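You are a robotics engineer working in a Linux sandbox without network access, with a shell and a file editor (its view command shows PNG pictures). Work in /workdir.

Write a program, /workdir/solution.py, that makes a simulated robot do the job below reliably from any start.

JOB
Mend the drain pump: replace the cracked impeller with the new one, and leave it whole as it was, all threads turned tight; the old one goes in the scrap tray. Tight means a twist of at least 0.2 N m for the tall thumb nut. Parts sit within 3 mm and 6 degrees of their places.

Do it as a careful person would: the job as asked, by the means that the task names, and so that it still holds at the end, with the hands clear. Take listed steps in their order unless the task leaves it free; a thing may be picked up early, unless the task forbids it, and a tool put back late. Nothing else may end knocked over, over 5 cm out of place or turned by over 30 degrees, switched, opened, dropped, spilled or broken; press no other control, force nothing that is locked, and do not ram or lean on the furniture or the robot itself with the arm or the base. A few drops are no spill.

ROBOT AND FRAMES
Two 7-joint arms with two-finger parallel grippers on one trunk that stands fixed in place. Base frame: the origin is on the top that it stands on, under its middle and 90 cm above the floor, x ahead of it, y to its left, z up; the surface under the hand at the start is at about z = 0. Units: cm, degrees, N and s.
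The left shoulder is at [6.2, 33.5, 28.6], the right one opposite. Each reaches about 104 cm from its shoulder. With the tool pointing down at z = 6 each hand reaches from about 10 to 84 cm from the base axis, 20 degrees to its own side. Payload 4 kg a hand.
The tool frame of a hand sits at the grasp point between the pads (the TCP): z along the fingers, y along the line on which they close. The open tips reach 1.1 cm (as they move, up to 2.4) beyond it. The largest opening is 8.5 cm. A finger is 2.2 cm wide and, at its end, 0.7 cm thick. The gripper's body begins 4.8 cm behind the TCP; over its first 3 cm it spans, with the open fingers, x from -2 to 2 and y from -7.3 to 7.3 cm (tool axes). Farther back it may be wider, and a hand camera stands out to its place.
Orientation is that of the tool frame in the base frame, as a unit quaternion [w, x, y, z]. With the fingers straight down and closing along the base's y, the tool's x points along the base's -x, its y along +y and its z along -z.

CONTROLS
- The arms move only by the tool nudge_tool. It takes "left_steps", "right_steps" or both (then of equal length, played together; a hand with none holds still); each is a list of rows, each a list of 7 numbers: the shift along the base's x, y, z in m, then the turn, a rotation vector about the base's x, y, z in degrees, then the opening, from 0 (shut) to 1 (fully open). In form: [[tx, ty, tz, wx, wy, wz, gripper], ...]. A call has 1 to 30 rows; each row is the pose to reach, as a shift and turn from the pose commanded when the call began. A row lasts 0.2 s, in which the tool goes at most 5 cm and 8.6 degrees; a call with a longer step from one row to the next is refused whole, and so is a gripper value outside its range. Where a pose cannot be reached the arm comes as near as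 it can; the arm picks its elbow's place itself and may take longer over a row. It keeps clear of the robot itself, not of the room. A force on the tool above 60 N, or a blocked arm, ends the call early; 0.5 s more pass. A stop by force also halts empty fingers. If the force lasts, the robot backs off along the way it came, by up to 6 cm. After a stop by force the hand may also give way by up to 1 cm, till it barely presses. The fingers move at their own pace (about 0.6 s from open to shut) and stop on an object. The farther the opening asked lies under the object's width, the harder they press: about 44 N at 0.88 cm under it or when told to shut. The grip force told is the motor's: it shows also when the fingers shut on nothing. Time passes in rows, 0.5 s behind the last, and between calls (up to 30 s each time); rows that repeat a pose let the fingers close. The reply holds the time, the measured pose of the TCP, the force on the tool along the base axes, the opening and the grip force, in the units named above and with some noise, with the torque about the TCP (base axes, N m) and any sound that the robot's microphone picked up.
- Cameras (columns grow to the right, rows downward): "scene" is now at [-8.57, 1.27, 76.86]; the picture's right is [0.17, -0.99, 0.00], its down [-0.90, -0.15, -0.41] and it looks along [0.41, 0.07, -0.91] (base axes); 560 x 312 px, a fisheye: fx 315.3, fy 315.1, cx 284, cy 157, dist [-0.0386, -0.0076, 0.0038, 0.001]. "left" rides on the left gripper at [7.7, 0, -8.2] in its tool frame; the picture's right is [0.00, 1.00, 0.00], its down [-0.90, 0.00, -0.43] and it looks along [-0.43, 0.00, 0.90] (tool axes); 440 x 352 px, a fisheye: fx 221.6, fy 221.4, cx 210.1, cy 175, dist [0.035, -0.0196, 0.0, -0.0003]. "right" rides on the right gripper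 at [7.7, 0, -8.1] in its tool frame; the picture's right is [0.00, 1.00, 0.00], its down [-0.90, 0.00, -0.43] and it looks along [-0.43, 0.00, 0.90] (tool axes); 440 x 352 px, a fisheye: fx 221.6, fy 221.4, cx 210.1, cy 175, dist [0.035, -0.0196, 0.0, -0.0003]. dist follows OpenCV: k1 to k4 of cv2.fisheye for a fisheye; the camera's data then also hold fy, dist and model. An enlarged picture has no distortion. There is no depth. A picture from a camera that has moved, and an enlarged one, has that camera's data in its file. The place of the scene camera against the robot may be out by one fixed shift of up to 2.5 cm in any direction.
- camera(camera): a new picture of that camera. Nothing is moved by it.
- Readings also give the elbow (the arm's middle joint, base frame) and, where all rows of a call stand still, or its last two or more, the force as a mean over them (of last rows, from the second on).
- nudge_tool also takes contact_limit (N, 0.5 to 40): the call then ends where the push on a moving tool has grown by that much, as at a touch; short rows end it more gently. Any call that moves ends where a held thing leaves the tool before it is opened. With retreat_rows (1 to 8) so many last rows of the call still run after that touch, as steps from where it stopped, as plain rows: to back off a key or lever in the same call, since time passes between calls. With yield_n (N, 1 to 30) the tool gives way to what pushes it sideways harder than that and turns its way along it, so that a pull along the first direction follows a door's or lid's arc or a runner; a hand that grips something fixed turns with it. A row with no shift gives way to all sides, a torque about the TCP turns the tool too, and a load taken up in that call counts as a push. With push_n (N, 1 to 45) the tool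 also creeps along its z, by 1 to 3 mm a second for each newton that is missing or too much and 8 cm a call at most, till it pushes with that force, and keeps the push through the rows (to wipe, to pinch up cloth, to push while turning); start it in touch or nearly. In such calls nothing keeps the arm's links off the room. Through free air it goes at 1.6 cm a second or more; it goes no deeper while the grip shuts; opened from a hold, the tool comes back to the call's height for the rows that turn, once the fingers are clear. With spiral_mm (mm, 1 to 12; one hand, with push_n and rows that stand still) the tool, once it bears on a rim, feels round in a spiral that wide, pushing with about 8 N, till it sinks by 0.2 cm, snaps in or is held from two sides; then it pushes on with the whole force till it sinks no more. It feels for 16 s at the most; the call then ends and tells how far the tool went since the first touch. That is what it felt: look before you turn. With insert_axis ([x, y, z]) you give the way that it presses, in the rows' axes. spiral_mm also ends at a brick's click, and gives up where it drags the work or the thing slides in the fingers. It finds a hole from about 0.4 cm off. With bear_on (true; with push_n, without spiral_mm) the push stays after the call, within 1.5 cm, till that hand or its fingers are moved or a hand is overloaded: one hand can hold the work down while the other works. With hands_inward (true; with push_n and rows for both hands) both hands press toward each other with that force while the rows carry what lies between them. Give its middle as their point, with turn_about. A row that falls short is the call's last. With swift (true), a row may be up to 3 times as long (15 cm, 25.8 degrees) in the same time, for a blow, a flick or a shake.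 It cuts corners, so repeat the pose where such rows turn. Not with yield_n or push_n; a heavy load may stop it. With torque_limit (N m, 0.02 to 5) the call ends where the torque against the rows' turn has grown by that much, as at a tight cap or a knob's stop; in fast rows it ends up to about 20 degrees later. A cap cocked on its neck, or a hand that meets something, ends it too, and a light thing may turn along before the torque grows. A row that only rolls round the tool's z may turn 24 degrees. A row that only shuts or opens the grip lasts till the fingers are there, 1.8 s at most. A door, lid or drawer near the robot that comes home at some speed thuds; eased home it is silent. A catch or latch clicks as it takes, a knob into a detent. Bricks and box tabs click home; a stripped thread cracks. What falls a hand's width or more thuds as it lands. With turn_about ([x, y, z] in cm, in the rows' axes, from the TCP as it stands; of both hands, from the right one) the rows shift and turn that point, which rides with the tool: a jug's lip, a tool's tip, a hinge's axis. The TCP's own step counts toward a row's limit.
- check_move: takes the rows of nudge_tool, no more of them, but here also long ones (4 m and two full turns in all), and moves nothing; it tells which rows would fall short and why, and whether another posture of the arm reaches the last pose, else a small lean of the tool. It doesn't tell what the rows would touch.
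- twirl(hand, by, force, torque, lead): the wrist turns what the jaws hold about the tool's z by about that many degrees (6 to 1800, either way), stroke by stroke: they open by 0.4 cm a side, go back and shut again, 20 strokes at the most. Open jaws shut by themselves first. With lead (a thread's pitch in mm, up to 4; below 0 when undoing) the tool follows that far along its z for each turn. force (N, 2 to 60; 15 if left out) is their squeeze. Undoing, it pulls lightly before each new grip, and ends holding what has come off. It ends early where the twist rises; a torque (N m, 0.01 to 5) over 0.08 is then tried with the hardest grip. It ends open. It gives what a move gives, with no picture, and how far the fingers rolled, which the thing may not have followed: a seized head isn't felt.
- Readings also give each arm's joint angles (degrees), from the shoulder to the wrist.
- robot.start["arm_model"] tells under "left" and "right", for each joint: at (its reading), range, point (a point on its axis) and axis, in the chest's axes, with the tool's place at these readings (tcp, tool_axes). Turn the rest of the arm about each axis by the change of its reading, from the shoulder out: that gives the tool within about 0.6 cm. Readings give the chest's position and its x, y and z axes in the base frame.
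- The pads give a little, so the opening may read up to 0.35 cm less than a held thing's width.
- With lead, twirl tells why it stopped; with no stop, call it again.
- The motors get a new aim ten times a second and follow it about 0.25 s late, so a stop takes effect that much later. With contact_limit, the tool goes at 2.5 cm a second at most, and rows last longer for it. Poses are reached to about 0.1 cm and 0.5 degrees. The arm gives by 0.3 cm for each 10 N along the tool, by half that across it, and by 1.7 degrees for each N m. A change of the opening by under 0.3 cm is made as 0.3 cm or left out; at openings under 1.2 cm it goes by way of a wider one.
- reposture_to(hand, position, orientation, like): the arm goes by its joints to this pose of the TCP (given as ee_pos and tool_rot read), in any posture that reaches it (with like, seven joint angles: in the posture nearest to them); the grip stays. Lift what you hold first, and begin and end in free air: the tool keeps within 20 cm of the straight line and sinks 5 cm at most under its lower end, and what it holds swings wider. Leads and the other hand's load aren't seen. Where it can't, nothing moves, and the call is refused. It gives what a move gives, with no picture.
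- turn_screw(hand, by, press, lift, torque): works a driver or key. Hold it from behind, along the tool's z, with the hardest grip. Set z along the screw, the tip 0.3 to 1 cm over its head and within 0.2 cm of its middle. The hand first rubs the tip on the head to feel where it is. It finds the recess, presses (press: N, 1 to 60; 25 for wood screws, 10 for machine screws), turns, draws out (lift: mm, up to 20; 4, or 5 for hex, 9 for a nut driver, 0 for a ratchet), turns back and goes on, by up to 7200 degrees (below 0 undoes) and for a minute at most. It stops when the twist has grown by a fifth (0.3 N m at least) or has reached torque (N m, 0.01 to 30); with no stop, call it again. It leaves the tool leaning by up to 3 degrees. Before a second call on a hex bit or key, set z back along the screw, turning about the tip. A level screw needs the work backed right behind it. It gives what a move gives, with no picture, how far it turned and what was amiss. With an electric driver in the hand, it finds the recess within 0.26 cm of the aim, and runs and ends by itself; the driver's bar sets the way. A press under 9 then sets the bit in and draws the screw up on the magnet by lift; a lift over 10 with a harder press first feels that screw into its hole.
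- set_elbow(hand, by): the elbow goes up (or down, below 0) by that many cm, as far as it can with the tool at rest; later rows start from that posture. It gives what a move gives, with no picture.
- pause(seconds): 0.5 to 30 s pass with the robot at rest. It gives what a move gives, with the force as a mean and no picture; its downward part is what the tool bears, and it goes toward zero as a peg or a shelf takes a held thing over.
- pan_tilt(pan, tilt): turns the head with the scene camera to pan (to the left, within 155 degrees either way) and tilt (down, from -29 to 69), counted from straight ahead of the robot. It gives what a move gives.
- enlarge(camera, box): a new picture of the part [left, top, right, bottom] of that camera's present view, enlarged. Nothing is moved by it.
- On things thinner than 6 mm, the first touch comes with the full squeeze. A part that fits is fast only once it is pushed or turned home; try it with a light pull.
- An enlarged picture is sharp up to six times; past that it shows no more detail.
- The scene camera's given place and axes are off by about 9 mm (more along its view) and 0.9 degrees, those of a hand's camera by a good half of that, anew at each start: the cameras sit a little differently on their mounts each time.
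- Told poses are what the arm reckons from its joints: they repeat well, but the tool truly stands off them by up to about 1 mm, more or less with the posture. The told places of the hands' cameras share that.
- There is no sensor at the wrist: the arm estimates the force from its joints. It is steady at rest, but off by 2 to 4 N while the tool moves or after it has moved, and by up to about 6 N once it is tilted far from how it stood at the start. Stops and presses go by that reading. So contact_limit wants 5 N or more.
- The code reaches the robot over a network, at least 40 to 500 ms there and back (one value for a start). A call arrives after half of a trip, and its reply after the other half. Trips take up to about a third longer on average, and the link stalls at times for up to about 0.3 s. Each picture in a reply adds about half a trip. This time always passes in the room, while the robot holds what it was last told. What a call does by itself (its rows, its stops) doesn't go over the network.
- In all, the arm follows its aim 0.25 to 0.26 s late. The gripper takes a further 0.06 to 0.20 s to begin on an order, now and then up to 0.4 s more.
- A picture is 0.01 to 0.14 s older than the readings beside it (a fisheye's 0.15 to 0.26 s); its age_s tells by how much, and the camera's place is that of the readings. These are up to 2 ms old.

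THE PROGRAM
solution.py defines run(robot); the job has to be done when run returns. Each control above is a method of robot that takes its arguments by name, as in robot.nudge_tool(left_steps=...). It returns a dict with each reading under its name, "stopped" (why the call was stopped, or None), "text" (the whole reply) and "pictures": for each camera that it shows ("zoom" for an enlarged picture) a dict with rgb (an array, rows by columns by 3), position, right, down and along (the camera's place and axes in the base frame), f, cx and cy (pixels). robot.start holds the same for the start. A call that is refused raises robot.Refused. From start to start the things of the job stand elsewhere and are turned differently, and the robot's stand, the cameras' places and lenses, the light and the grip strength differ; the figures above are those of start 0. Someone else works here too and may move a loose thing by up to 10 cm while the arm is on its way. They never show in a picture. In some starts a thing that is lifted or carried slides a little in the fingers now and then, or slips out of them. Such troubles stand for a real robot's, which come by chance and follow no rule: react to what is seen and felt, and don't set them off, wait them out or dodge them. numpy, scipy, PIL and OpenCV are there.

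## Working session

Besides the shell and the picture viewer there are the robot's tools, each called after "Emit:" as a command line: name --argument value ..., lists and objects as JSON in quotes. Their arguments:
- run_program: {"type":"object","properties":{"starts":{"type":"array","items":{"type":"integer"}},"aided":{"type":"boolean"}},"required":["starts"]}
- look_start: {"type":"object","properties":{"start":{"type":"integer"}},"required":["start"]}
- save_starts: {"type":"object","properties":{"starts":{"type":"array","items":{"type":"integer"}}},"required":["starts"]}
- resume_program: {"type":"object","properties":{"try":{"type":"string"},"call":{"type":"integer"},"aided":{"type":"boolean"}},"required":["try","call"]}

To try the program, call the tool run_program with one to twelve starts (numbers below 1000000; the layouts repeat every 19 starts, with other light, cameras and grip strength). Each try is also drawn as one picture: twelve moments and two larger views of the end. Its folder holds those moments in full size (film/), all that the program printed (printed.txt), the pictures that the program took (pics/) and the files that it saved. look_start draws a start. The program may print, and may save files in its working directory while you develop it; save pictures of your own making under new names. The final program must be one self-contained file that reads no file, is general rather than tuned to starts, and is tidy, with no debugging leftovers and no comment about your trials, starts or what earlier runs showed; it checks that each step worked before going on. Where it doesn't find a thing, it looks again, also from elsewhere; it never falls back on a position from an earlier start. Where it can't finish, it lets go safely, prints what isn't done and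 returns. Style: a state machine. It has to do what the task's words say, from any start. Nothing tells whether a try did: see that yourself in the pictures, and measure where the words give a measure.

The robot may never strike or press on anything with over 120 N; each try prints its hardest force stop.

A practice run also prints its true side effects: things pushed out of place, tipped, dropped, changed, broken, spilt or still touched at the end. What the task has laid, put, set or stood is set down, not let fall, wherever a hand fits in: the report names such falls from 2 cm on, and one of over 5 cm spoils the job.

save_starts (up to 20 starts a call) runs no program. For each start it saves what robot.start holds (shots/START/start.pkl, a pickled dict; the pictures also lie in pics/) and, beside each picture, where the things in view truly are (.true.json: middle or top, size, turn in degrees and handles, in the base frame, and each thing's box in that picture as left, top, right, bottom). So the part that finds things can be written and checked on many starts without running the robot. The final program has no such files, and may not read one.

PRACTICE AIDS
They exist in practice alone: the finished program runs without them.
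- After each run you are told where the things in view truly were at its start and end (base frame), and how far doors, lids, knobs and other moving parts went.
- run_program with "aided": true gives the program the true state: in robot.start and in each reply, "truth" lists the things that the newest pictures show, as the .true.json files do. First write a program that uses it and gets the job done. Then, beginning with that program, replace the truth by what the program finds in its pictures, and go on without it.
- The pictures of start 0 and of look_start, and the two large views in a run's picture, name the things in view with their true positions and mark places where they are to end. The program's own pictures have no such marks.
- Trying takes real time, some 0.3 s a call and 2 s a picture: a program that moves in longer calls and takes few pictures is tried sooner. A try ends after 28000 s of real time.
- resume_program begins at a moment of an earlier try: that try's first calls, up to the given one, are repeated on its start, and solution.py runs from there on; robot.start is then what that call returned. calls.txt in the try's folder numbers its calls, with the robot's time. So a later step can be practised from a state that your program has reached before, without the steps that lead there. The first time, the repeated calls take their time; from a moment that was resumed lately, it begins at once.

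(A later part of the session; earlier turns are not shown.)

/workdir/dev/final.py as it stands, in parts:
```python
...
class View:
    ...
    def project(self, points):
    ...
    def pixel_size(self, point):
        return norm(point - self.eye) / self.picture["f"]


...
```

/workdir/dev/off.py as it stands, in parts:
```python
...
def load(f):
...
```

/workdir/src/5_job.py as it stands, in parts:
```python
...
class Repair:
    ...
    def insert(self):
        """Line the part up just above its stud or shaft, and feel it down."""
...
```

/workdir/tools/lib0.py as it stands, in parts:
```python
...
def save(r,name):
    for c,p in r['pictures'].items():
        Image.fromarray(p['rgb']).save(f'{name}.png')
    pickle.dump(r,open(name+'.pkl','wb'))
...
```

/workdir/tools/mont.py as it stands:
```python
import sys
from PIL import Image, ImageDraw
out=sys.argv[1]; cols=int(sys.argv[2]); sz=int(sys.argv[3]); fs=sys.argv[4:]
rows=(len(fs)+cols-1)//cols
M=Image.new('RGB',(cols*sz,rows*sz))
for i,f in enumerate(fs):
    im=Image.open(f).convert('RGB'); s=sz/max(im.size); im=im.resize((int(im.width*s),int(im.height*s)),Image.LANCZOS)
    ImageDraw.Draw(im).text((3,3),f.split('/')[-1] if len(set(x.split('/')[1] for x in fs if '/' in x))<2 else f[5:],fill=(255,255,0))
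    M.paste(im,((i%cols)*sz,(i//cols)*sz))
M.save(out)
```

```bash
cd /workdir; grep -v "^   \.\| see .* True" runs/013_start17/log.txt | sed -E 's/( [01]\.[0-9]{2}\/[0-9]+)+//' | cut -c1-200 | head -170
```

```text
######## DROP thumb nut 1 at (30, -5) lean (30, 0, 0) height 6
== approach [thumb nut 1 set aside] goal None tries 0 t 863 call 0
  #2 undisturbed True
== grip [thumb nut 1 set aside] goal set aside tries 1 t 867 call 3
== lift [thumb nut 1 set aside] goal set aside tries 1 t 874 call 7
   TRUTH after drop [([29.9, -7.1, 3.1], -72.0, 50), ([33.5, 24.9, 3.2], -65.0, 0), ([20.0, -1.9, 3.2], -89.0, 0)]
== recover [thumb nut 1 set aside] goal set aside tries 1 t 885 call 14
== review [thumb nut 1 set aside] goal set aside tries 1 t 886 call 15
  #13 recognise thumb nut 1 0.88 at [29.81 -8.91  2.03] yaw -35.3 tilt 15.9 | err [-0.09 -1.81 -1.07] true yaw 18 tilt 50 cpu 3.7
== approach [thumb nut 1 set aside] goal set aside tries 1 t 897 call 30
  !! Stuck('no way to get at the thumb nut 1')
######## FAILED Stuck('no way to get at the thumb nut 1')
== give_up [thumb nut 1 set aside] goal set aside tries 2 t 897 call 30
   TRUTH at end [([29.9, -7.1, 3.1], -72.0, 50), ([33.5, 24.9, 3.2], -65.0, 0), ([20.0, -1.9, 3.2], -89.0, 0)]
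######## RESULT thumb nut 1 False took 42 tries 2
######## DROP shaft cap at (22, -10) lean (0, -50, 0) height 4
== approach [shaft cap set aside] goal set aside tries 0 t 905 call 33
  #14 undisturbed True 
== grip [shaft cap set aside] goal set aside tries 1 t 908 call 35
== lift [shaft cap set aside] goal set aside tries 1 t 916 call 40
   TRUTH after drop [([20.1, -9.5, 1.7], -157.0, 90)]
== recover [shaft cap set aside] goal set aside tries 1 t 927 call 47
== review [shaft cap set aside] goal set aside tries 1 t 928 call 48
  #25 recognise shaft cap 0.96 at [20.27 -9.56  1.75] yaw 154.2 tilt 27.0 | err [ 0.17 -0.06  0.05] true yaw -67 tilt 90 cpu 1.5
== approach [shaft cap set aside] goal set aside tries 1 t 940 call 63
  #26 undisturbed True 
== grip [shaft cap set aside] goal set aside tries 2 t 946 call 65
== recover [shaft cap set aside] goal set aside tries 2 t 955 call 70
== review [shaft cap set aside] goal set aside tries 2 t 956 call 71
  #37 recognise shaft cap 0.91 at [ 20.76 -13.12   1.81] yaw 7.5 tilt 20.0 | err [ 0.06 -0.02  0.11] true yaw 165 tilt 90 cpu 1.6
== approach [shaft cap set aside] goal set aside tries 2 t 968 call 86
  #38 undisturbed True 
== grip [shaft cap set aside] goal set aside tries 3 t 973 call 88
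== lift [shaft cap set aside] goal set aside tries 3 t 981 call 93
== carry [shaft cap set aside] goal set aside tries 3 t 983 call 94
  #40 see_load shaft cap True at [ 33.8  -28.24  11.49] yaw -39.4 tilt 1.9 | err [ 0.2  -0.34 -0.21] true yaw 128 tilt 109 inhand [-0.03 -0.05  3.25] turn [-0.07  1.72 -0.44] planned [ 0.18 -0.    2.8
  #41 undisturbed True
== set_down [shaft cap set aside] goal set aside tries 3 t 988 call 98
   TRUTH at end [([33.8, -27.8, 1.7], 29.0, 90)]
######## RESULT shaft cap True took 97 tries 3
######## DROP new impeller at (33, -24) lean (0, 55, 0) height 9
== approach [new impeller set aside] goal set aside tries 0 t 1002 call 108
  #44 undisturbed True
== grip [new impeller set aside] goal set aside tries 1 t 1005 call 111
== lift [new impeller set aside] goal set aside tries 1 t 1015 call 117
   TRUTH after drop [([31.9, -25.2, 1.8], -110.0, 0)]
== recover [new impeller set aside] goal set aside tries 1 t 1028 call 128
== review [new impeller set aside] goal set aside tries 1 t 1030 call 129
  #46 see scrap tray False at [22.54 30.7   2.3 ] yaw -1.4 tilt 0.0 cpu 0.1
  #47 see cracked impeller False at [22.51 30.54  2.2 ] yaw 39.3 tilt 0.0 | err [ 0.01 -0.06 -0.  ] true yaw 39 tilt 0 cpu 0.1
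  #48 see thumb nut 2 False at [33.52 24.85  3.2 ] yaw -20.0 tilt 0.0 | err [ 0.02 -0.05  0.  ] true yaw 25 tilt 0 cpu 0.1
  #49 see pump False at [27.   11.41  5.4 ] yaw -0.9 tilt 0.0 | err [-0.   -0.09  0.  ] true yaw -1 tilt 0 cpu 0.1
  #55 recognise pump 0.99 at [27.02 11.4   5.4 ] yaw -0.8 tilt 0.0 | err [ 0.02 -0.1   0.  ] true yaw -1 tilt 0 cpu 2.5
  #57 recognise scrap tray 0.94 at [22.55 30.55  2.3 ] yaw -0.9 tilt 0.0 | err [ 0.25  0.05 -0.  ] true yaw -1 tilt 0 cpu 1.9
  #59 recognise thumb nut 2 1.0 at [33.54 24.84  3.2 ] yaw -20.0 tilt 0.0 | err [ 0.04 -0.06  0.  ] true yaw 25 tilt 0 cpu 2.7
  #61 recognise cracked impeller 0.98 at [22.56 30.55  2.17] yaw -140.8 tilt 0.6 | err [ 0.06 -0.05 -0.03] true yaw 39 tilt 0 cpu 9.0
  #63 recognise new impeller 0.99 at [ 32.   -25.21   1.79] yaw -79.7 tilt 0.9 | err [ 0.1  -0.01 -0.01] true yaw -20 tilt 0 cpu 6.3
   TRUTH at end [([31.9, -25.2, 1.8], -110.0, 0)]
######## RESULT new impeller True took 84 tries 1
######## DROP housing at (30, -14) lean (-55, 0, 0) height 9
== approach [housing set aside] goal set aside tries 0 t 1086 call 180
  #64 undisturbed True 
== grip [housing set aside] goal set aside tries 1 t 1096 call 182
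== lift [housing set aside] goal set aside tries 1 t 1102 call 187
   TRUTH after drop [([30.9, -14.2, 4.2], -139.0, 0)]
== recover [housing set aside] goal set aside tries 1 t 1113 call 194
== review [housing set aside] goal set aside tries 1 t 1114 call 195
  #71 see thumb nut 1 False at [29.72 -8.34  4.09] yaw -37.7 tilt 15.7 | err [-0.68 -0.74  1.99] true yaw 256 tilt 90 cpu 0.2
  #75 recognise housing 0.99 at [ 30.92 -14.16   4.2 ] yaw -48.9 tilt 0.0 | err [0.02 0.04 0.  ] true yaw -49 tilt 0 cpu 14.6
  #77 recognise thumb nut 1 0.76 at [30.46 -7.58  2.18] yaw -108.0 tilt 90.0 | err [0.06 0.02 0.08] true yaw 256 tilt 90 cpu 2.2
   TRUTH at end [([30.9, -14.2, 4.2], -139.0, 0)]
######## RESULT housing True took 37 tries 1
######## DROP thumb nut 2 at (np.float64(30.39094204218628), np.float64(13.416942641491302)) lean (0, 0, 0) height 11
== approach [thumb nut 2 set aside] goal set aside tries 0 t 1123 call 212
  #78 undisturbed True 
== grip [thumb nut 2 set aside] goal set aside tries 1 t 1145 call 214
== lift [thumb nut 2 set aside] goal set aside tries 1 t 1152 call 218
   TRUTH after drop [([30.4, -7.6, 2.1], 166.0, 90), ([30.4, 13.5, 9.4], -65.0, 0), ([20.0, -1.9, 3.2], -89.0, 0)]
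== recover [thumb nut 2 set aside] goal set aside tries 1 t 1162 call 225
== review [thumb nut 2 set aside] goal set aside tries 1 t 1163 call 226
  #89 recognise thumb nut 2 0.48 at [28.29 26.39  3.2 ] yaw -20.0 tilt 0.0 | err [-2.11 12.89 -6.2 ] true yaw 25 tilt 0 cpu 2.7
  #90 recognise thumb nut 2 0.0 at [18.54 26.12  1.76] yaw -20.4 tilt 13.3 | err [-11.86  12.62  -7.64] true yaw 25 tilt 0 cpu 3.1
  #91 recognise thumb nut 2 0.46 at [24.65  8.63  9.48] yaw -20.6 tilt 2.3 | err [-5.75 -4.87  0.08] true yaw 25 tilt 0 cpu 3.1
  #93 recognise thumb nut 2 0.54 at [27.32 25.57  3.2 ] yaw -20.0 tilt 0.0 | err [-3.08 12.07 -6.2 ] true yaw 25 tilt 0 cpu 2.8
  #94 recognise thumb nut 2 0.82 at [22.23 58.43  1.89] yaw 179.9 tilt 82.9 | err [-8.17 44.93 -7.51] true yaw 25 tilt 0 cpu 1.6
== approach [thumb nut 2 set aside] goal set aside tries 1 t 1183 call 246
  #95 see thumb nut 2 False at [22.23 58.43  1.89] yaw 179.9 tilt 82.9 | err [-8.17 44.93 -7.51] true yaw 25 tilt 0 cpu 0.2
== review [thumb nut 2 set aside] goal set aside tries 2 t 1193 call 248
== approach [thumb nut 2 set aside] goal set aside tries 2 t 1203 call 260
  #105 see thumb nut 2 False at [22.6  58.22  1.89] yaw 172.5 tilt 82.9 | err [-7.8  44.72 -7.51] true yaw 25 tilt 0 cpu 0.2
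== review [thumb nut 2 set aside] goal set aside tries 3 t 1209 call 262
== approach [thumb nut 2 set aside] goal set aside tries 3 t 1219 call 274
  #115 see thumb nut 2 False at [22.5  58.31  1.89] yaw 173.3 tilt 82.9 | err [-7.9  44.81 -7.51] true yaw 25 tilt 0 cpu 0.2
== review [thumb nut 2 set aside] goal set aside tries 4 t 1225 call 276
== approach [thumb nut 2 set aside] goal set aside tries 4 t 1235 call 288
  #125 see thumb nut 2 False at [22.57 58.4   1.89] yaw 172.5 tilt 82.9 | err [-7.83 44.9  -7.51] true yaw 25 tilt 0 cpu 0.2
== review [thumb nut 2 set aside] goal set aside tries 5 t 1242 call 290
== approach [thumb nut 2 set aside] goal set aside tries 5 t 1252 call 302
  #135 see thumb nut 2 False at [22.56 58.24  1.89] yaw 172.9 tilt 82.9 | err [-7.84 44.74 -7.51] true yaw 25 tilt 0 cpu 0.2
== review [thumb nut 2 set aside] goal set aside tries 6 t 1258 call 304
== approach [thumb nut 2 set aside] goal set aside tries 6 t 1268 call 316
  #145 see thumb nut 2 False at [22.52 58.29  1.89] yaw 173.3 tilt 82.9 | err [-7.88 44.79 -7.51] true yaw 25 tilt 0 cpu 0.2
== review [thumb nut 2 set aside] goal set aside tries 7 t 1275 call 318
== approach [thumb nut 2 set aside] goal set aside tries 7 t 1284 call 330
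  !! Stuck('too many tries with the thumb nut 2')
######## FAILED Stuck('too many tries with the thumb nut 2')
== give_up [thumb nut 2 set aside] goal set aside tries 8 t 1284 call 330
   TRUTH at end [([30.4, -7.6, 2.1], 166.0, 90), ([30.4, 13.5, 9.4], -65.0, 0), ([20.0, -1.9, 3.2], -89.0, 0)]
######## RESULT thumb nut 2 False took 164 tries 8
######## DROP shaft cap at (np.float64(27.89094204218628), np.float64(11.416942641491302)) lean (0, 0, 0) height 11
== approach [shaft cap set aside] goal set aside tries 0 t 1287 call 333
  #155 undisturbed True 
== grip [shaft cap set aside] goal set aside tries 1 t 1290 call 335
== lift [shaft cap set aside] goal set aside tries 1 t 1298 call 340
   TRUTH after drop [([31.2, 11.3, 7.9], -163.0, 90)]
== recover [shaft cap set aside] goal set aside tries 1 t 1311 call 347
== review [shaft cap set aside] goal set aside tries 1 t 1312 call 348
  #157 see thumb nut 2 False at [22.57 58.32  1.89] yaw 173.5 tilt 82.9 | err [-17.53  42.12  -0.21] true yaw 151 tilt 90 cpu 0.2
  #166 recognise thumb nut 2 0.6 at [22.39 58.78  1.28] yaw -178.4 tilt 90.0 | err [-17.71  42.58  -0.82] true yaw 151 tilt 90 cpu 2.0
  #167 recognise thumb nut 2 0.59 at [29.64 59.39  1.28] yaw -9.7 tilt 90.0 | err [-10.46  43.19  -0.82] true yaw 151 tilt 90 cpu 2.4
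  #168 recognise thumb nut 2 0.0 at [43.8  58.63  1.28] yaw 27.2 tilt 90.0 | err [ 3.7  42.43 -0.82] true yaw 151 tilt 90 cpu 1.6
  #170 recognise thumb nut 2 0.62 at [23.58 58.51  1.28] yaw 20.7 tilt 90.0 | err [-16.52  42.31  -0.82] true yaw 151 tilt 90 cpu 1.8
  #171 recognise thumb nut 2 0.0 at [45.07 58.77  1.28] yaw 33.2 tilt 90.0 | err [ 4.97 42.57 -0.82] true yaw 151 tilt 90 cpu 2.3
  #172 recognise thumb nut 2 0.73 at [29.98 62.13 -1.62] yaw -163.5 tilt 81.0 | err [-10.12  45.93  -3.72] true yaw 151 tilt 90 cpu 2.3
  #174 see_seated shaft cap False at [26.92 11.41  9.84] yaw -0.8 tilt 0.0 | err [-4.28  0.11  1.94] true yaw -73 tilt 90 cpu 0.1
  #176 recognise shaft cap 0.98 at [31.29 11.24  7.86] yaw 109.5 tilt 90.0 | err [ 0.09 -0.06 -0.04] true yaw -73 tilt 90 cpu 1.6
== approach [shaft cap set aside] goal set aside tries 1 t 1341 call 375
  #177 undisturbed True 
== grip [shaft cap set aside] goal set aside tries 2 t 1349 call 377
== lift [shaft cap set aside] goal set aside tries 2 t 1354 call 382
== carry [shaft cap set aside] goal set aside tries 2 t 1356 call 383
  #179 see_load shaft cap True at [37.47 21.61 11.97] yaw 165.5 tilt 89.9 | err [ 0.07  0.01 -0.03] true yaw 59 tilt 90 inhand [-0.    0.75  1.82] turn [0.34 0.06 0.76] planned [-0.    0.75  1.81] cpu
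  #180 undisturbed True
== set_down [shaft cap set aside] goal set aside tries 2 t 1361 call 387
== recover [shaft cap set aside] goal set aside tries 2 t 1374 call 393
== review [shaft cap set aside] goal set aside tries 2 t 1374 call 394
  #190 recognise shaft cap 0.99 at [37.51 21.61  1.63] yaw -139.5 tilt 37.4 | err [ 0.21  0.01 -0.07] true yaw 60 tilt 90 cpu 1.2
== approach [shaft cap set aside] goal set aside tries 2 t 1386 call 409
  #191 undisturbed True 
== grip [shaft cap set aside] goal set aside tries 3 t 1393 call 411
== lift [shaft cap set aside] goal set aside tries 3 t 1402 call 416
== carry [shaft cap set aside] goal set aside tries 3 t 1403 call 417
  #193 see_load shaft cap True at [37.68 22.22 11.85] yaw -39.7 tilt 0.2 | err [-0.02 -0.08 -0.05] true yaw 137 tilt 55 inhand [ 0.63 -0.04  3.  ] turn [ 0.02  0.37 -0.29] planned [0.66 0.   2.95] cpu
  #194 undisturbed True
== set_down [shaft cap set aside] goal set aside tries 3 t 1408 call 421
   TRUTH at end [([38.3, 22.1, 1.7], 53.0, 90)]
######## RESULT shaft cap True took 134 tries 3
######## DROP new impeller at (np.float64(25.89094204218628), np.float64(11.916942641491302)) lean (0, 0, 0) height 11
== approach [new impeller set aside] goal set aside tries 0 t 1421 call 430
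  #197 undisturbed True
== grip [new impeller set aside] goal set aside tries 1 t 1425 call 433
== lift [new impeller set aside] goal set aside tries 1 t 1434 call 438
   TRUTH after drop [([25.3, 12.3, 9.5], -111.0, 49)]
== recover [new impeller set aside] goal set aside tries 1 t 1447 call 445
== review [new impeller set aside] goal set aside tries 1 t 1448 call 446
  #208 see_seated new impeller False at [26.97 11.43  8.52] yaw 0.6 tilt 0.0 | err [ 1.67 -0.87 -0.98] true yaw -21 tilt 49 cpu 0.2
  #210 recognise new impeller 0.98 at [25.39 12.25  9.61] yaw 160.2 tilt 49.6 | err [ 0.09 -0.05  0.11] true yaw -21 tilt 49 cpu 7.8
== approach [new impeller set aside] goal set aside tries 1 t 1461 call 463
  #211 undisturbed True 
== grip [new impeller set aside] goal set aside tries 2 t 1472 call 465
== lift [new impeller set aside] goal set aside tries 2 t 1477 call 470
== carry [new impeller set aside] goal set aside tries 2 t 1480 call 471
  #213 see_load new impeller True at [33.9  27.83 12.06] yaw 122.4 tilt 2.2 | err [ 0.   -0.07  0.06] true yaw -58 tilt 2 inhand [-0.95 -0.04  2.68] turn [-0.11  0.41 -2.85] planned [-0.94 -0.    2.61
  #214 undisturbed True
== set_down [new impeller set aside] goal set aside tries 2 t 1484 call 475
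   TRUTH at end [([34.0, 28.0, 1.8], -150.0, 0)]
######## RESULT new impeller True took 76 tries 2
######## DROP housing at (np.float64(25.89094204218628), np.float64(11.916942641491302)) lean (0, 0, 0) height 11
== approach [housing set aside] goal set aside tries 0 t 1498 call 485
  #217 undisturbed True
```

```bash
cd /workdir; grep -v "^   \.\| see .* True" runs/013_start17/log.txt | sed -E 's/( [01]\.[0-9]{2}\/[0-9]+)+//' | cut -c1-200 | tail -n +171; awk '/^   \.118 /,/#50 /' runs/013_start17/log.txt | cut -c1-330
```

```text
== grip [housing set aside] goal set aside tries 1 t 1502 call 488
== lift [housing set aside] goal set aside tries 1 t 1508 call 492
   TRUTH after drop [([26.3, 11.8, 10.4], -139.0, 0)]
== recover [housing set aside] goal set aside tries 1 t 1520 call 499
== review [housing set aside] goal set aside tries 1 t 1520 call 500
  #224 see pump False at [26.92 11.39  5.4 ] yaw -0.8 tilt 0.0 | err [-0.08 -0.11 -0.  ] true yaw -1 tilt 0 cpu 0.1
  #228 recognise pump 0.5 at [27.04 11.42  5.4 ] yaw -0.8 tilt 0.0 | err [ 0.04 -0.08 -0.  ] true yaw -1 tilt 0 cpu 2.0
  #229 recognise pump 0.0 at [46.46 57.6   4.5 ] yaw 149.2 tilt 0.0 | err [19.46 46.1  -0.9 ] true yaw -1 tilt 0 cpu 2.2
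  #231 recognise pump 0.5 at [27.01 11.4   5.4 ] yaw -0.9 tilt 0.0 | err [ 0.01 -0.1  -0.  ] true yaw -1 tilt 0 cpu 2.6
  #233 recognise pump 0.49 at [27.02 11.37  5.4 ] yaw -1.0 tilt 0.0 | err [ 0.02 -0.13 -0.  ] true yaw -1 tilt 0 cpu 2.5
  #234 recognise pump 0.0 at [ 20.26 -37.91   4.5 ] yaw -38.7 tilt 0.0 | err [ -6.74 -49.41  -0.9 ] true yaw -1 tilt 0 cpu 2.8
  #236 recognise pump 0.4 at [27.01 11.43  5.4 ] yaw -1.0 tilt 0.0 | err [ 0.01 -0.07 -0.  ] true yaw -1 tilt 0 cpu 2.7
  #238 recognise pump 0.5 at [27.   11.39  5.4 ] yaw -115.8 tilt 0.0 | err [-0.   -0.11 -0.  ] true yaw -1 tilt 0 cpu 2.7
  #240 recognise pump 0.41 at [27.   11.44  5.4 ] yaw -0.6 tilt 0.0 | err [ 0.   -0.06 -0.  ] true yaw -1 tilt 0 cpu 2.8
  #242 recognise pump 0.52 at [26.96 11.33  5.4 ] yaw -1.5 tilt 0.0 | err [-0.04 -0.17 -0.  ] true yaw -1 tilt 0 cpu 2.7
  #244 recognise pump 0.49 at [26.96 11.29  5.4 ] yaw -115.9 tilt 0.0 | err [-0.04 -0.21 -0.  ] true yaw -1 tilt 0 cpu 2.7
  #246 recognise pump 0.51 at [26.94 11.4   5.4 ] yaw 127.6 tilt 0.0 | err [-0.06 -0.1   0.  ] true yaw -1 tilt 0 cpu 2.7
  !! Stuck("can't find the pump")
######## FAILED Stuck("can't find the pump")
== give_up [housing set aside] goal set aside tries 1 t 1573 call 540
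   TRUTH at end [([26.3, 11.8, 10.4], -139.0, 0)]
######## RESULT housing False took 80 tries 1
   .118 t1017 8r [0.  0.  3.1] [-0.  0. -0.] g3.5 {'contact_limit': 9} -> p[24.41, -19.3, 6.58] F[-0.7, -0.2, 1.9] Tz-0.09 w4.68 J7 5 J3 -7
   .119 t1018 5r [0.   0.   7.07] [-0.  0. -0.] g3.5  -> p[24.42, -19.31, 13.68] F[0.4, 0.1, -1.0] Tz-0.04 w4.68 J7 11 J3 -10
   .120 t1021 9r [10.72 -4.49  1.17] [-0.1 54.8 -0.1] g3.5  -> p[33.23, -23.12, 14.75] F[-2.1, -0.1, 4.1] Tz-0.36 w4.68 J7 44 J3 -7 the right forearm leant on something, up to 47 N stopped in row 9 (right hand): the arm was blocked (forearm on something outside); the commanded pose is now the measured one
   .121 t1021 1r [0. 0. 0.] [0. 0. 0.] g3.5  -> p[33.23, -23.12, 14.77] F[-2.1, -0.1, 4.1] Tz-0.36 w4.68 J7 44 J3 -7 the right forearm leant on something, up to 5 N
   .122 t1022 3r [ 1.91 -0.68  0.08] [-0.2  9.3 -0.2] g3.5  -> p[32.89, -23.19, 15.26] F[-2.1, 0.9, 2.4] Tz-0.37 w4.68 J7 44 J3 -7 the right forearm leant on something, up to 69 N hardest press of base, trunk or arm so far: 63 N stopped in row 2 (right hand): the arm was blocked (forearm on something outside); the commanded pose
   .123 t1023 1r [0. 0. 0.] [0. 0. 0.] g3.5  -> p[32.91, -23.17, 15.23] F[-2.4, 0.8, 2.4] Tz-0.37 w4.68 J7 44 J3 -7 the right forearm leant on something, up to 14 N hardest press of base, trunk or arm so far: 63 N
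   .124 t1024 3r [ 2.23 -0.63 -4.87] [-0.   7.8 -0.5] g3.5  -> p[34.2, -23.43, 13.31] F[-2.5, -0.5, 2.5] Tz-0.26 w4.68 J7 46 J3 -7 the right forearm leant on something, up to 24 N hardest press of base, trunk or arm so far: 63 N stopped in row 3 (right hand): the arm was blocked (forearm on something outside); the commanded pose
   .125 t1025 1r [0. 0. 0.] [0. 0. 0.] g3.5  -> p[34.19, -23.42, 13.34] F[-2.4, -0.5, 2.5] Tz-0.25 w4.68 J7 46 J3 -7 hardest press of base, trunk or arm so far: 63 N
   .126 t1026 5r [0.  2.  0.5] [0. 0. 0.] g5.4  -> p[34.23, -21.37, 13.83] F[-2.5, -0.5, 1.4] Tz-0.41 w5.35 J7 44 J3 -8 hardest press of base, trunk or arm so far: 63 N
   .127 t1028 pause {'seconds': 1.5} -> p[34.23, -21.37, 13.82] F[-2.4, -0.6, 1.5] Tz-0.4 w5.35 J7 44 J3 -8 hardest press of base, trunk or arm so far: 63 N
   TRUTH after drop [([31.9, -25.2, 1.8], -110.0, 0)]
== recover [new impeller set aside] goal set aside tries 1 t 1028 call 128
   .129 t1030 1r [0. 0. 0.] [0. 0. 0.] g6.2  -> p[34.23, -21.37, 13.82] F[-2.4, -0.5, 1.5] Tz-0.41 w6.29 J7 44 J3 -8 hardest press of base, trunk or arm so far: 63 N
== review [new impeller set aside] goal set aside tries 1 t 1030 call 129
   .130 t1031 21r [-3.23 39.37 16.18] [ 56.7 -27.3  96.8] g8.5  -> p[33.45, -18.36, 14.69] F[-3.7, 0.6, 2.4] Tz-0.17 w8.52 J7 48 J3 -11 the right forearm leant on something, up to 42 N hardest press of base, trunk or arm so far: 63 N stopped in row 4 (right hand): the arm was blocked (forearm on something outside); the commanded
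   .131 t1031 1r [0. 0. 0.] [0. 0. 0.] g8.5  -> p[33.46, -18.35, 14.71] F[-3.7, 0.7, 2.4] Tz-0.18 w8.52 J7 48 J3 -11 hardest press of base, trunk or arm so far: 63 N
   .132 t1032 20r [-2.46 36.35 15.29] [ 50.1 -28.8  89.9] g8.5  -> p[33.29, -16.76, 15.32] F[-1.6, -0.3, 1.9] Tz-0.42 w8.52 J7 50 J3 -13 the right forearm leant on something, up to 21 N hardest press of base, trunk or arm so far: 63 N stopped in row 3 (right hand): the arm was blocked; the commanded pose is now the measured one
   .133 t1033 1r [0. 0. 0.] [0. 0. 0.] g8.5  -> p[33.28, -16.78, 15.29] F[-1.6, -0.4, 1.9] Tz-0.44 w8.52 J7 50 J3 -13 hardest press of base, trunk or arm so far: 63 N
  #46 see scrap tray False 0.00/0 at [22.54 30.7   2.3 ] yaw -1.4 tilt 0.0 cpu 0.1
   .135 t1034 19r [-2.33 34.85 14.8 ] [ 46.6 -28.9  86.6] g8.5  -> p[32.93, -15.22, 15.94] F[-2.4, -1.3, 2.8] Tz-0.43 w8.52 J7 52 J3 -15 the right forearm leant on something, up to 21 N hardest press of base, trunk or arm so far: 63 N stopped in row 3 (right hand): the arm was blocked; the commanded pose is now the measured one
   .136 t1035 1r [0. 0. 0.] [0. 0. 0.] g8.5  -> p[32.96, -15.26, 15.91] F[-2.6, -1.2, 2.8] Tz-0.39 w8.52 J7 52 J3 -15 the right forearm leant on something, up to 4 N hardest press of base, trunk or arm so far: 63 N
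   .137 t1036 19r [-1.96 33.26 14.09] [ 43.5 -29.4  83.4] g8.5  -> p[32.57, -13.92, 16.21] F[-1.1, 0.9, 1.8] Tz-0.25 w8.52 J7 53 J3 -17 the right forearm leant on something, up to 60 N hardest press of base, trunk or arm so far: 63 N stopped in row 3 (right hand): the arm was blocked (forearm on something outside); the commanded
   .138 t1037 1r [0. 0. 0.] [0. 0. 0.] g8.5  -> p[32.57, -13.92, 16.22] F[-1.1, 0.8, 1.8] Tz-0.25 w8.52 J7 53 J3 -17 hardest press of base, trunk or arm so far: 63 N
  #47 see cracked impeller False 0.00/0 0.00/0 0.00/0 at [22.51 30.54  2.2 ] yaw 39.3 tilt 0.0 | err [ 0.01 -0.06 -0.  ] true yaw 39 tilt 0 cpu 0.1
   .140 t1038 18r [-1.6  31.96 13.85] [ 40.9 -30.   80. ] g8.5  -> p[32.33, -13.27, 16.41] F[-0.5, 0.6, 2.8] Tz-0.32 w8.52 J7 54 J3 -18 the right forearm leant on something, up to 38 N hardest press of base, trunk or arm so far: 63 N stopped in row 2 (right hand): the arm was blocked; the commanded pose is now the measured one
   .141 t1039 1r [0. 0. 0.] [0. 0. 0.] g8.5  -> p[32.33, -13.27, 16.4] F[-0.4, -0.1, 2.9] Tz-0.36 w8.52 J7 54 J3 -18 the right forearm leant on something, up to 5 N hardest press of base, trunk or arm so far: 63 N
   .142 t1040 18r [-1.33 31.27 13.6 ] [ 39.8 -30.2  78.2] g8.5  -> p[32.17, -12.76, 16.51] F[-2.9, -0.1, 0.9] Tz-0.21 w8.52 J7 55 J3 -18 the right forearm leant on something, up to 17 N hardest press of base, trunk or arm so far: 63 N stopped in row 2 (right hand): the arm was blocked; the commanded pose is now the measured one
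   .143 t1040 1r [0. 0. 0.] [0. 0. 0.] g8.5  -> p[32.18, -12.78, 16.5] F[-0.9, -0.8, 2.0] Tz-0.32 w8.52 J7 55 J3 -18 the right forearm leant on something, up to 8 N hardest press of base, trunk or arm so far: 63 N
  #48 see thumb nut 2 False 0.00/0 0.00/0 0.00/0 at [33.52 24.85  3.2 ] yaw -20.0 tilt 0.0 | err [ 0.02 -0.05  0.  ] true yaw 25 tilt 0 cpu 0.1
   .145 t1042 17r [-1.22 30.82 13.57] [ 38.6 -30.3  77. ] g8.5  -> p[32.0, -12.18, 16.63] F[-0.8, -0.1, 1.9] Tz-0.41 w8.52 J7 56 J3 -19 the right forearm leant on something, up to 52 N hardest press of base, trunk or arm so far: 63 N stopped in row 2 (right hand): the arm was blocked (forearm on something outside); the commanded
   .146 t1042 1r [0. 0. 0.] [0. 0. 0.] g8.5  -> p[32.0, -12.18, 16.63] F[-0.5, -0.2, 2.0] Tz-0.44 w8.52 J7 56 J3 -19 the right forearm leant on something, up to 5 N hardest press of base, trunk or arm so far: 63 N
   .147 t1043 17r [-1.   30.18 13.37] [ 37.2 -30.4  74.9] g8.5  -> p[31.55, -10.88, 17.05] F[0.7, -0.5, 3.1] Tz-0.36 w8.52 J7 58 J3 -21 the right forearm leant on something, up to 58 N hardest press of base, trunk or arm so far: 63 N stopped in row 3 (right hand): the arm was blocked (forearm on something outside); the commanded
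   .148 t1044 1r [0. 0. 0.] [0. 0. 0.] g8.5  -> p[31.57, -10.88, 17.03] F[-3.0, -0.3, 1.9] Tz-0.27 w8.52 J7 58 J3 -21 the right forearm leant on something, up to 11 N hardest press of base, trunk or arm so far: 63 N
  #49 see pump False 0.00/0 at [27.   11.41  5.4 ] yaw -0.9 tilt 0.0 | err [-0.   -0.09  0.  ] true yaw -1 tilt 0 cpu 0.1
   .150 t1045 16r [ 0.35 12.88 13.07] [ 34.9 -30.8  71.1] g8.5  -> p[31.24, -10.68, 17.27] F[-0.6, 0.3, 0.3] Tz-0.42 w8.52 J7 61 J3 -22 the right forearm leant on something, up to 25 N hardest press of base, trunk or arm so far: 63 N stopped in row 3 (right hand): the arm was blocked; the commanded pose is now the measured one
   .151 t1046 1r [0. 0. 0.] [0. 0. 0.] g8.5  -> p[31.24, -10.67, 17.27] F[-0.6, 0.3, 0.3] Tz-0.43 w8.52 J7 61 J3 -22 hardest press of base, trunk or arm so far: 63 N
   .152 t1047 16r [ 0.76 12.67 12.73] [ 33.2 -31.   67.9] g8.5  -> p[31.03, -10.2, 17.45] F[-3.1, 0.6, 2.4] Tz-0.14 w8.52 J7 63 J3 -23 the right forearm leant on something, up to 50 N hardest press of base, trunk or arm so far: 63 N stopped in row 3 (right hand): the arm was blocked (forearm on something outside); the commanded 
   .153 t1048 1r [0. 0. 0.] [0. 0. 0.] g8.5  -> p[31.05, -10.24, 17.42] F[-1.9, -0.6, 2.0] Tz-0.26 w8.52 J7 63 J3 -23 the right forearm leant on something, up to 4 N hardest press of base, trunk or arm so far: 63 N
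  #50 see thumb nut 3 True 0.94/330 at [20.02 -1.96  3.2 ] yaw -20.0 tilt 0.0 | err [ 0.02 -0.06  0.  ] true yaw 1 tilt 0 cpu 0.1
```

```bash
cd /workdir; R=runs/013_start17; python3 tools/mont.py v/m1.png 4 380 $R/o013_rec* $R/o025_rec* $R/o026_see* $R/o088_whole* $R/o094_rec* $R/o190_rec* $R/o210_rec* $(ls $R/o2[2-9]*_*housing* | tail -1)
```

```text
ls: cannot access 'runs/013_start17/o2[2-9]*_*housing*': No such file or directory
```

View /workdir/v/m1.png

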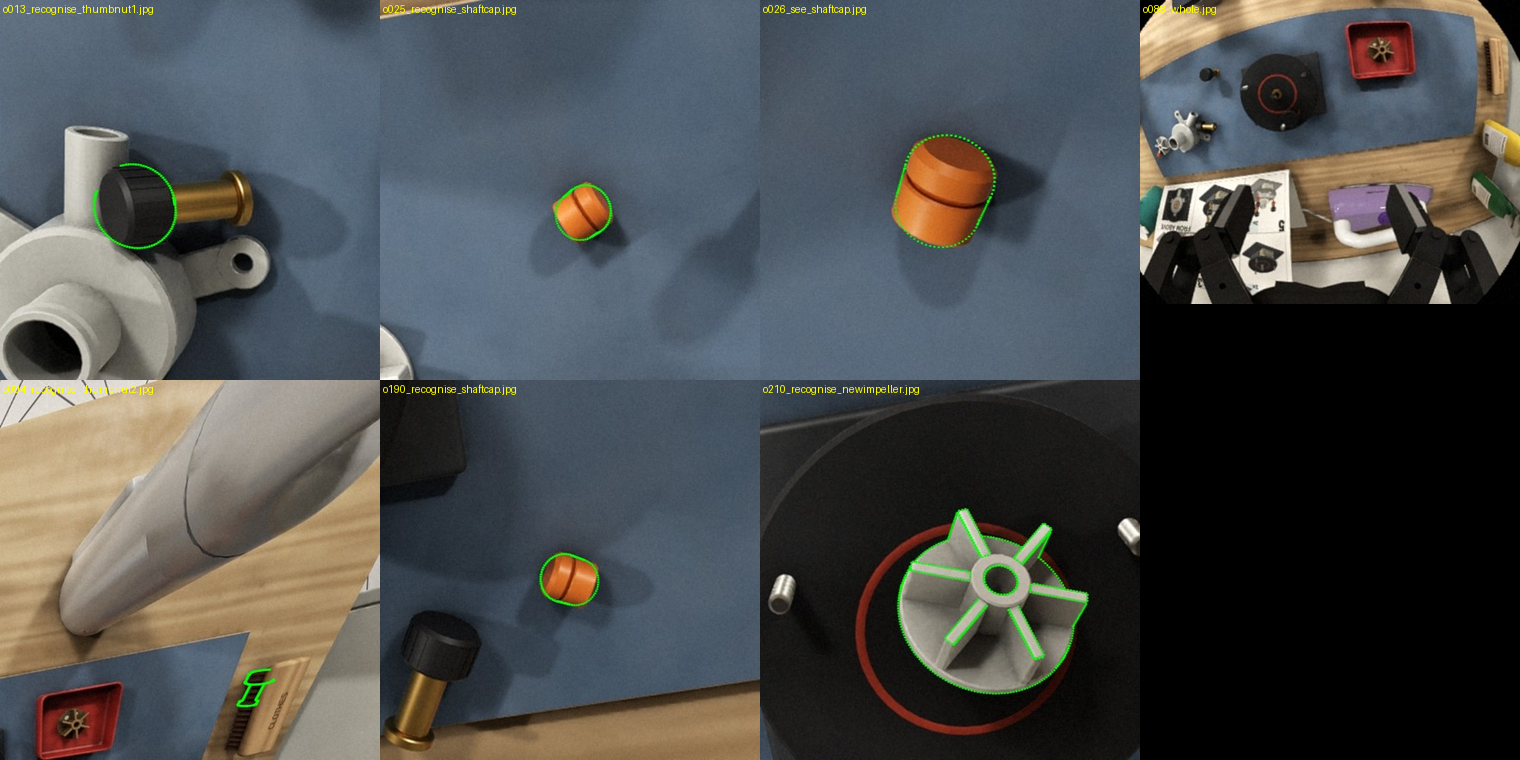

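```bash
cd /workdir; R=runs/013_start17; ls $R/o*shaftcap* | head -40 | tr '\n' ' '; python3 - <<'E'
from PIL import Image
import pickle,sys
sys.path.insert(0,'/workdir/dev')
from off import *
ims=[]
for n in (14,15,26,39,176,177,178,191):
    rep,v,p,N=load(f'/workdir/runs/013_start17/p{n:03d}.pkl')
    c=[x for x in p['truth'] if x['name']=='shaft cap'][0]['centre']
    u=v.project(np.array(c)); r=1.5/v.pixel_size(np.array(c))
    ims.append(Image.fromarray(p['picture']['rgb']).crop((u[0]-r,u[1]-r,u[0]+r,u[1]+r)).resize((350,350),Image.LANCZOS))
M=Image.new('RGB',(1400,700))
for i,im in enumerate(ims): M.paste(im,(i%4*350,i//4*350))
M.save('/workdir/v/m1.png')
E
```

```text
runs/013_start17/o008_see_shaftcap.jpg runs/013_start17/o014_see_shaftcap.jpg runs/013_start17/o015_see_shaftcap.jpg runs/013_start17/o025_recognise_shaftcap.jpg runs/013_start17/o026_see_shaftcap.jpg runs/013_start17/o027_see_shaftcap.jpg runs/013_start17/o037_recognise_shaftcap.jpg runs/013_start17/o038_see_shaftcap.jpg runs/013_start17/o039_see_shaftcap.jpg runs/013_start17/o040_see_load_shaftcap.jpg runs/013_start17/o042_see_shaftcap.jpg runs/013_start17/o053_see_shaftcap.jpg runs/013_start17/o073_see_shaftcap.jpg runs/013_start17/o087_see_shaftcap.jpg runs/013_start17/o104_see_shaftcap.jpg runs/013_start17/o114_see_shaftcap.jpg runs/013_start17/o124_see_shaftcap.jpg runs/013_start17/o134_see_shaftcap.jpg runs/013_start17/o144_see_shaftcap.jpg runs/013_start17/o154_see_shaftcap.jpg runs/013_start17/o155_see_shaftcap.jpg runs/013_start17/o156_see_shaftcap.jpg runs/013_start17/o174_see_seated_shaftcap.jpg runs/013_start17/o176_recognise_shaftcap.jpg runs/013_start17/o177_see_shaftcap.jpg runs/013_start17/o178_see_shaftcap.jpg runs/013_start17/o179_see_load_shaftcap.jpg runs/013_start17/o190_recognise_shaftcap.jpg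 runs/013_start17/o191_see_shaftcap.jpg runs/013_start17/o192_see_shaftcap.jpg runs/013_start17/o193_see_load_shaftcap.jpg runs/013_start17/o195_see_shaftcap.jpg runs/013_start17/o202_see_shaftcap.jpg runs/013_start17/o223_see_shaftcap.jpg 
```

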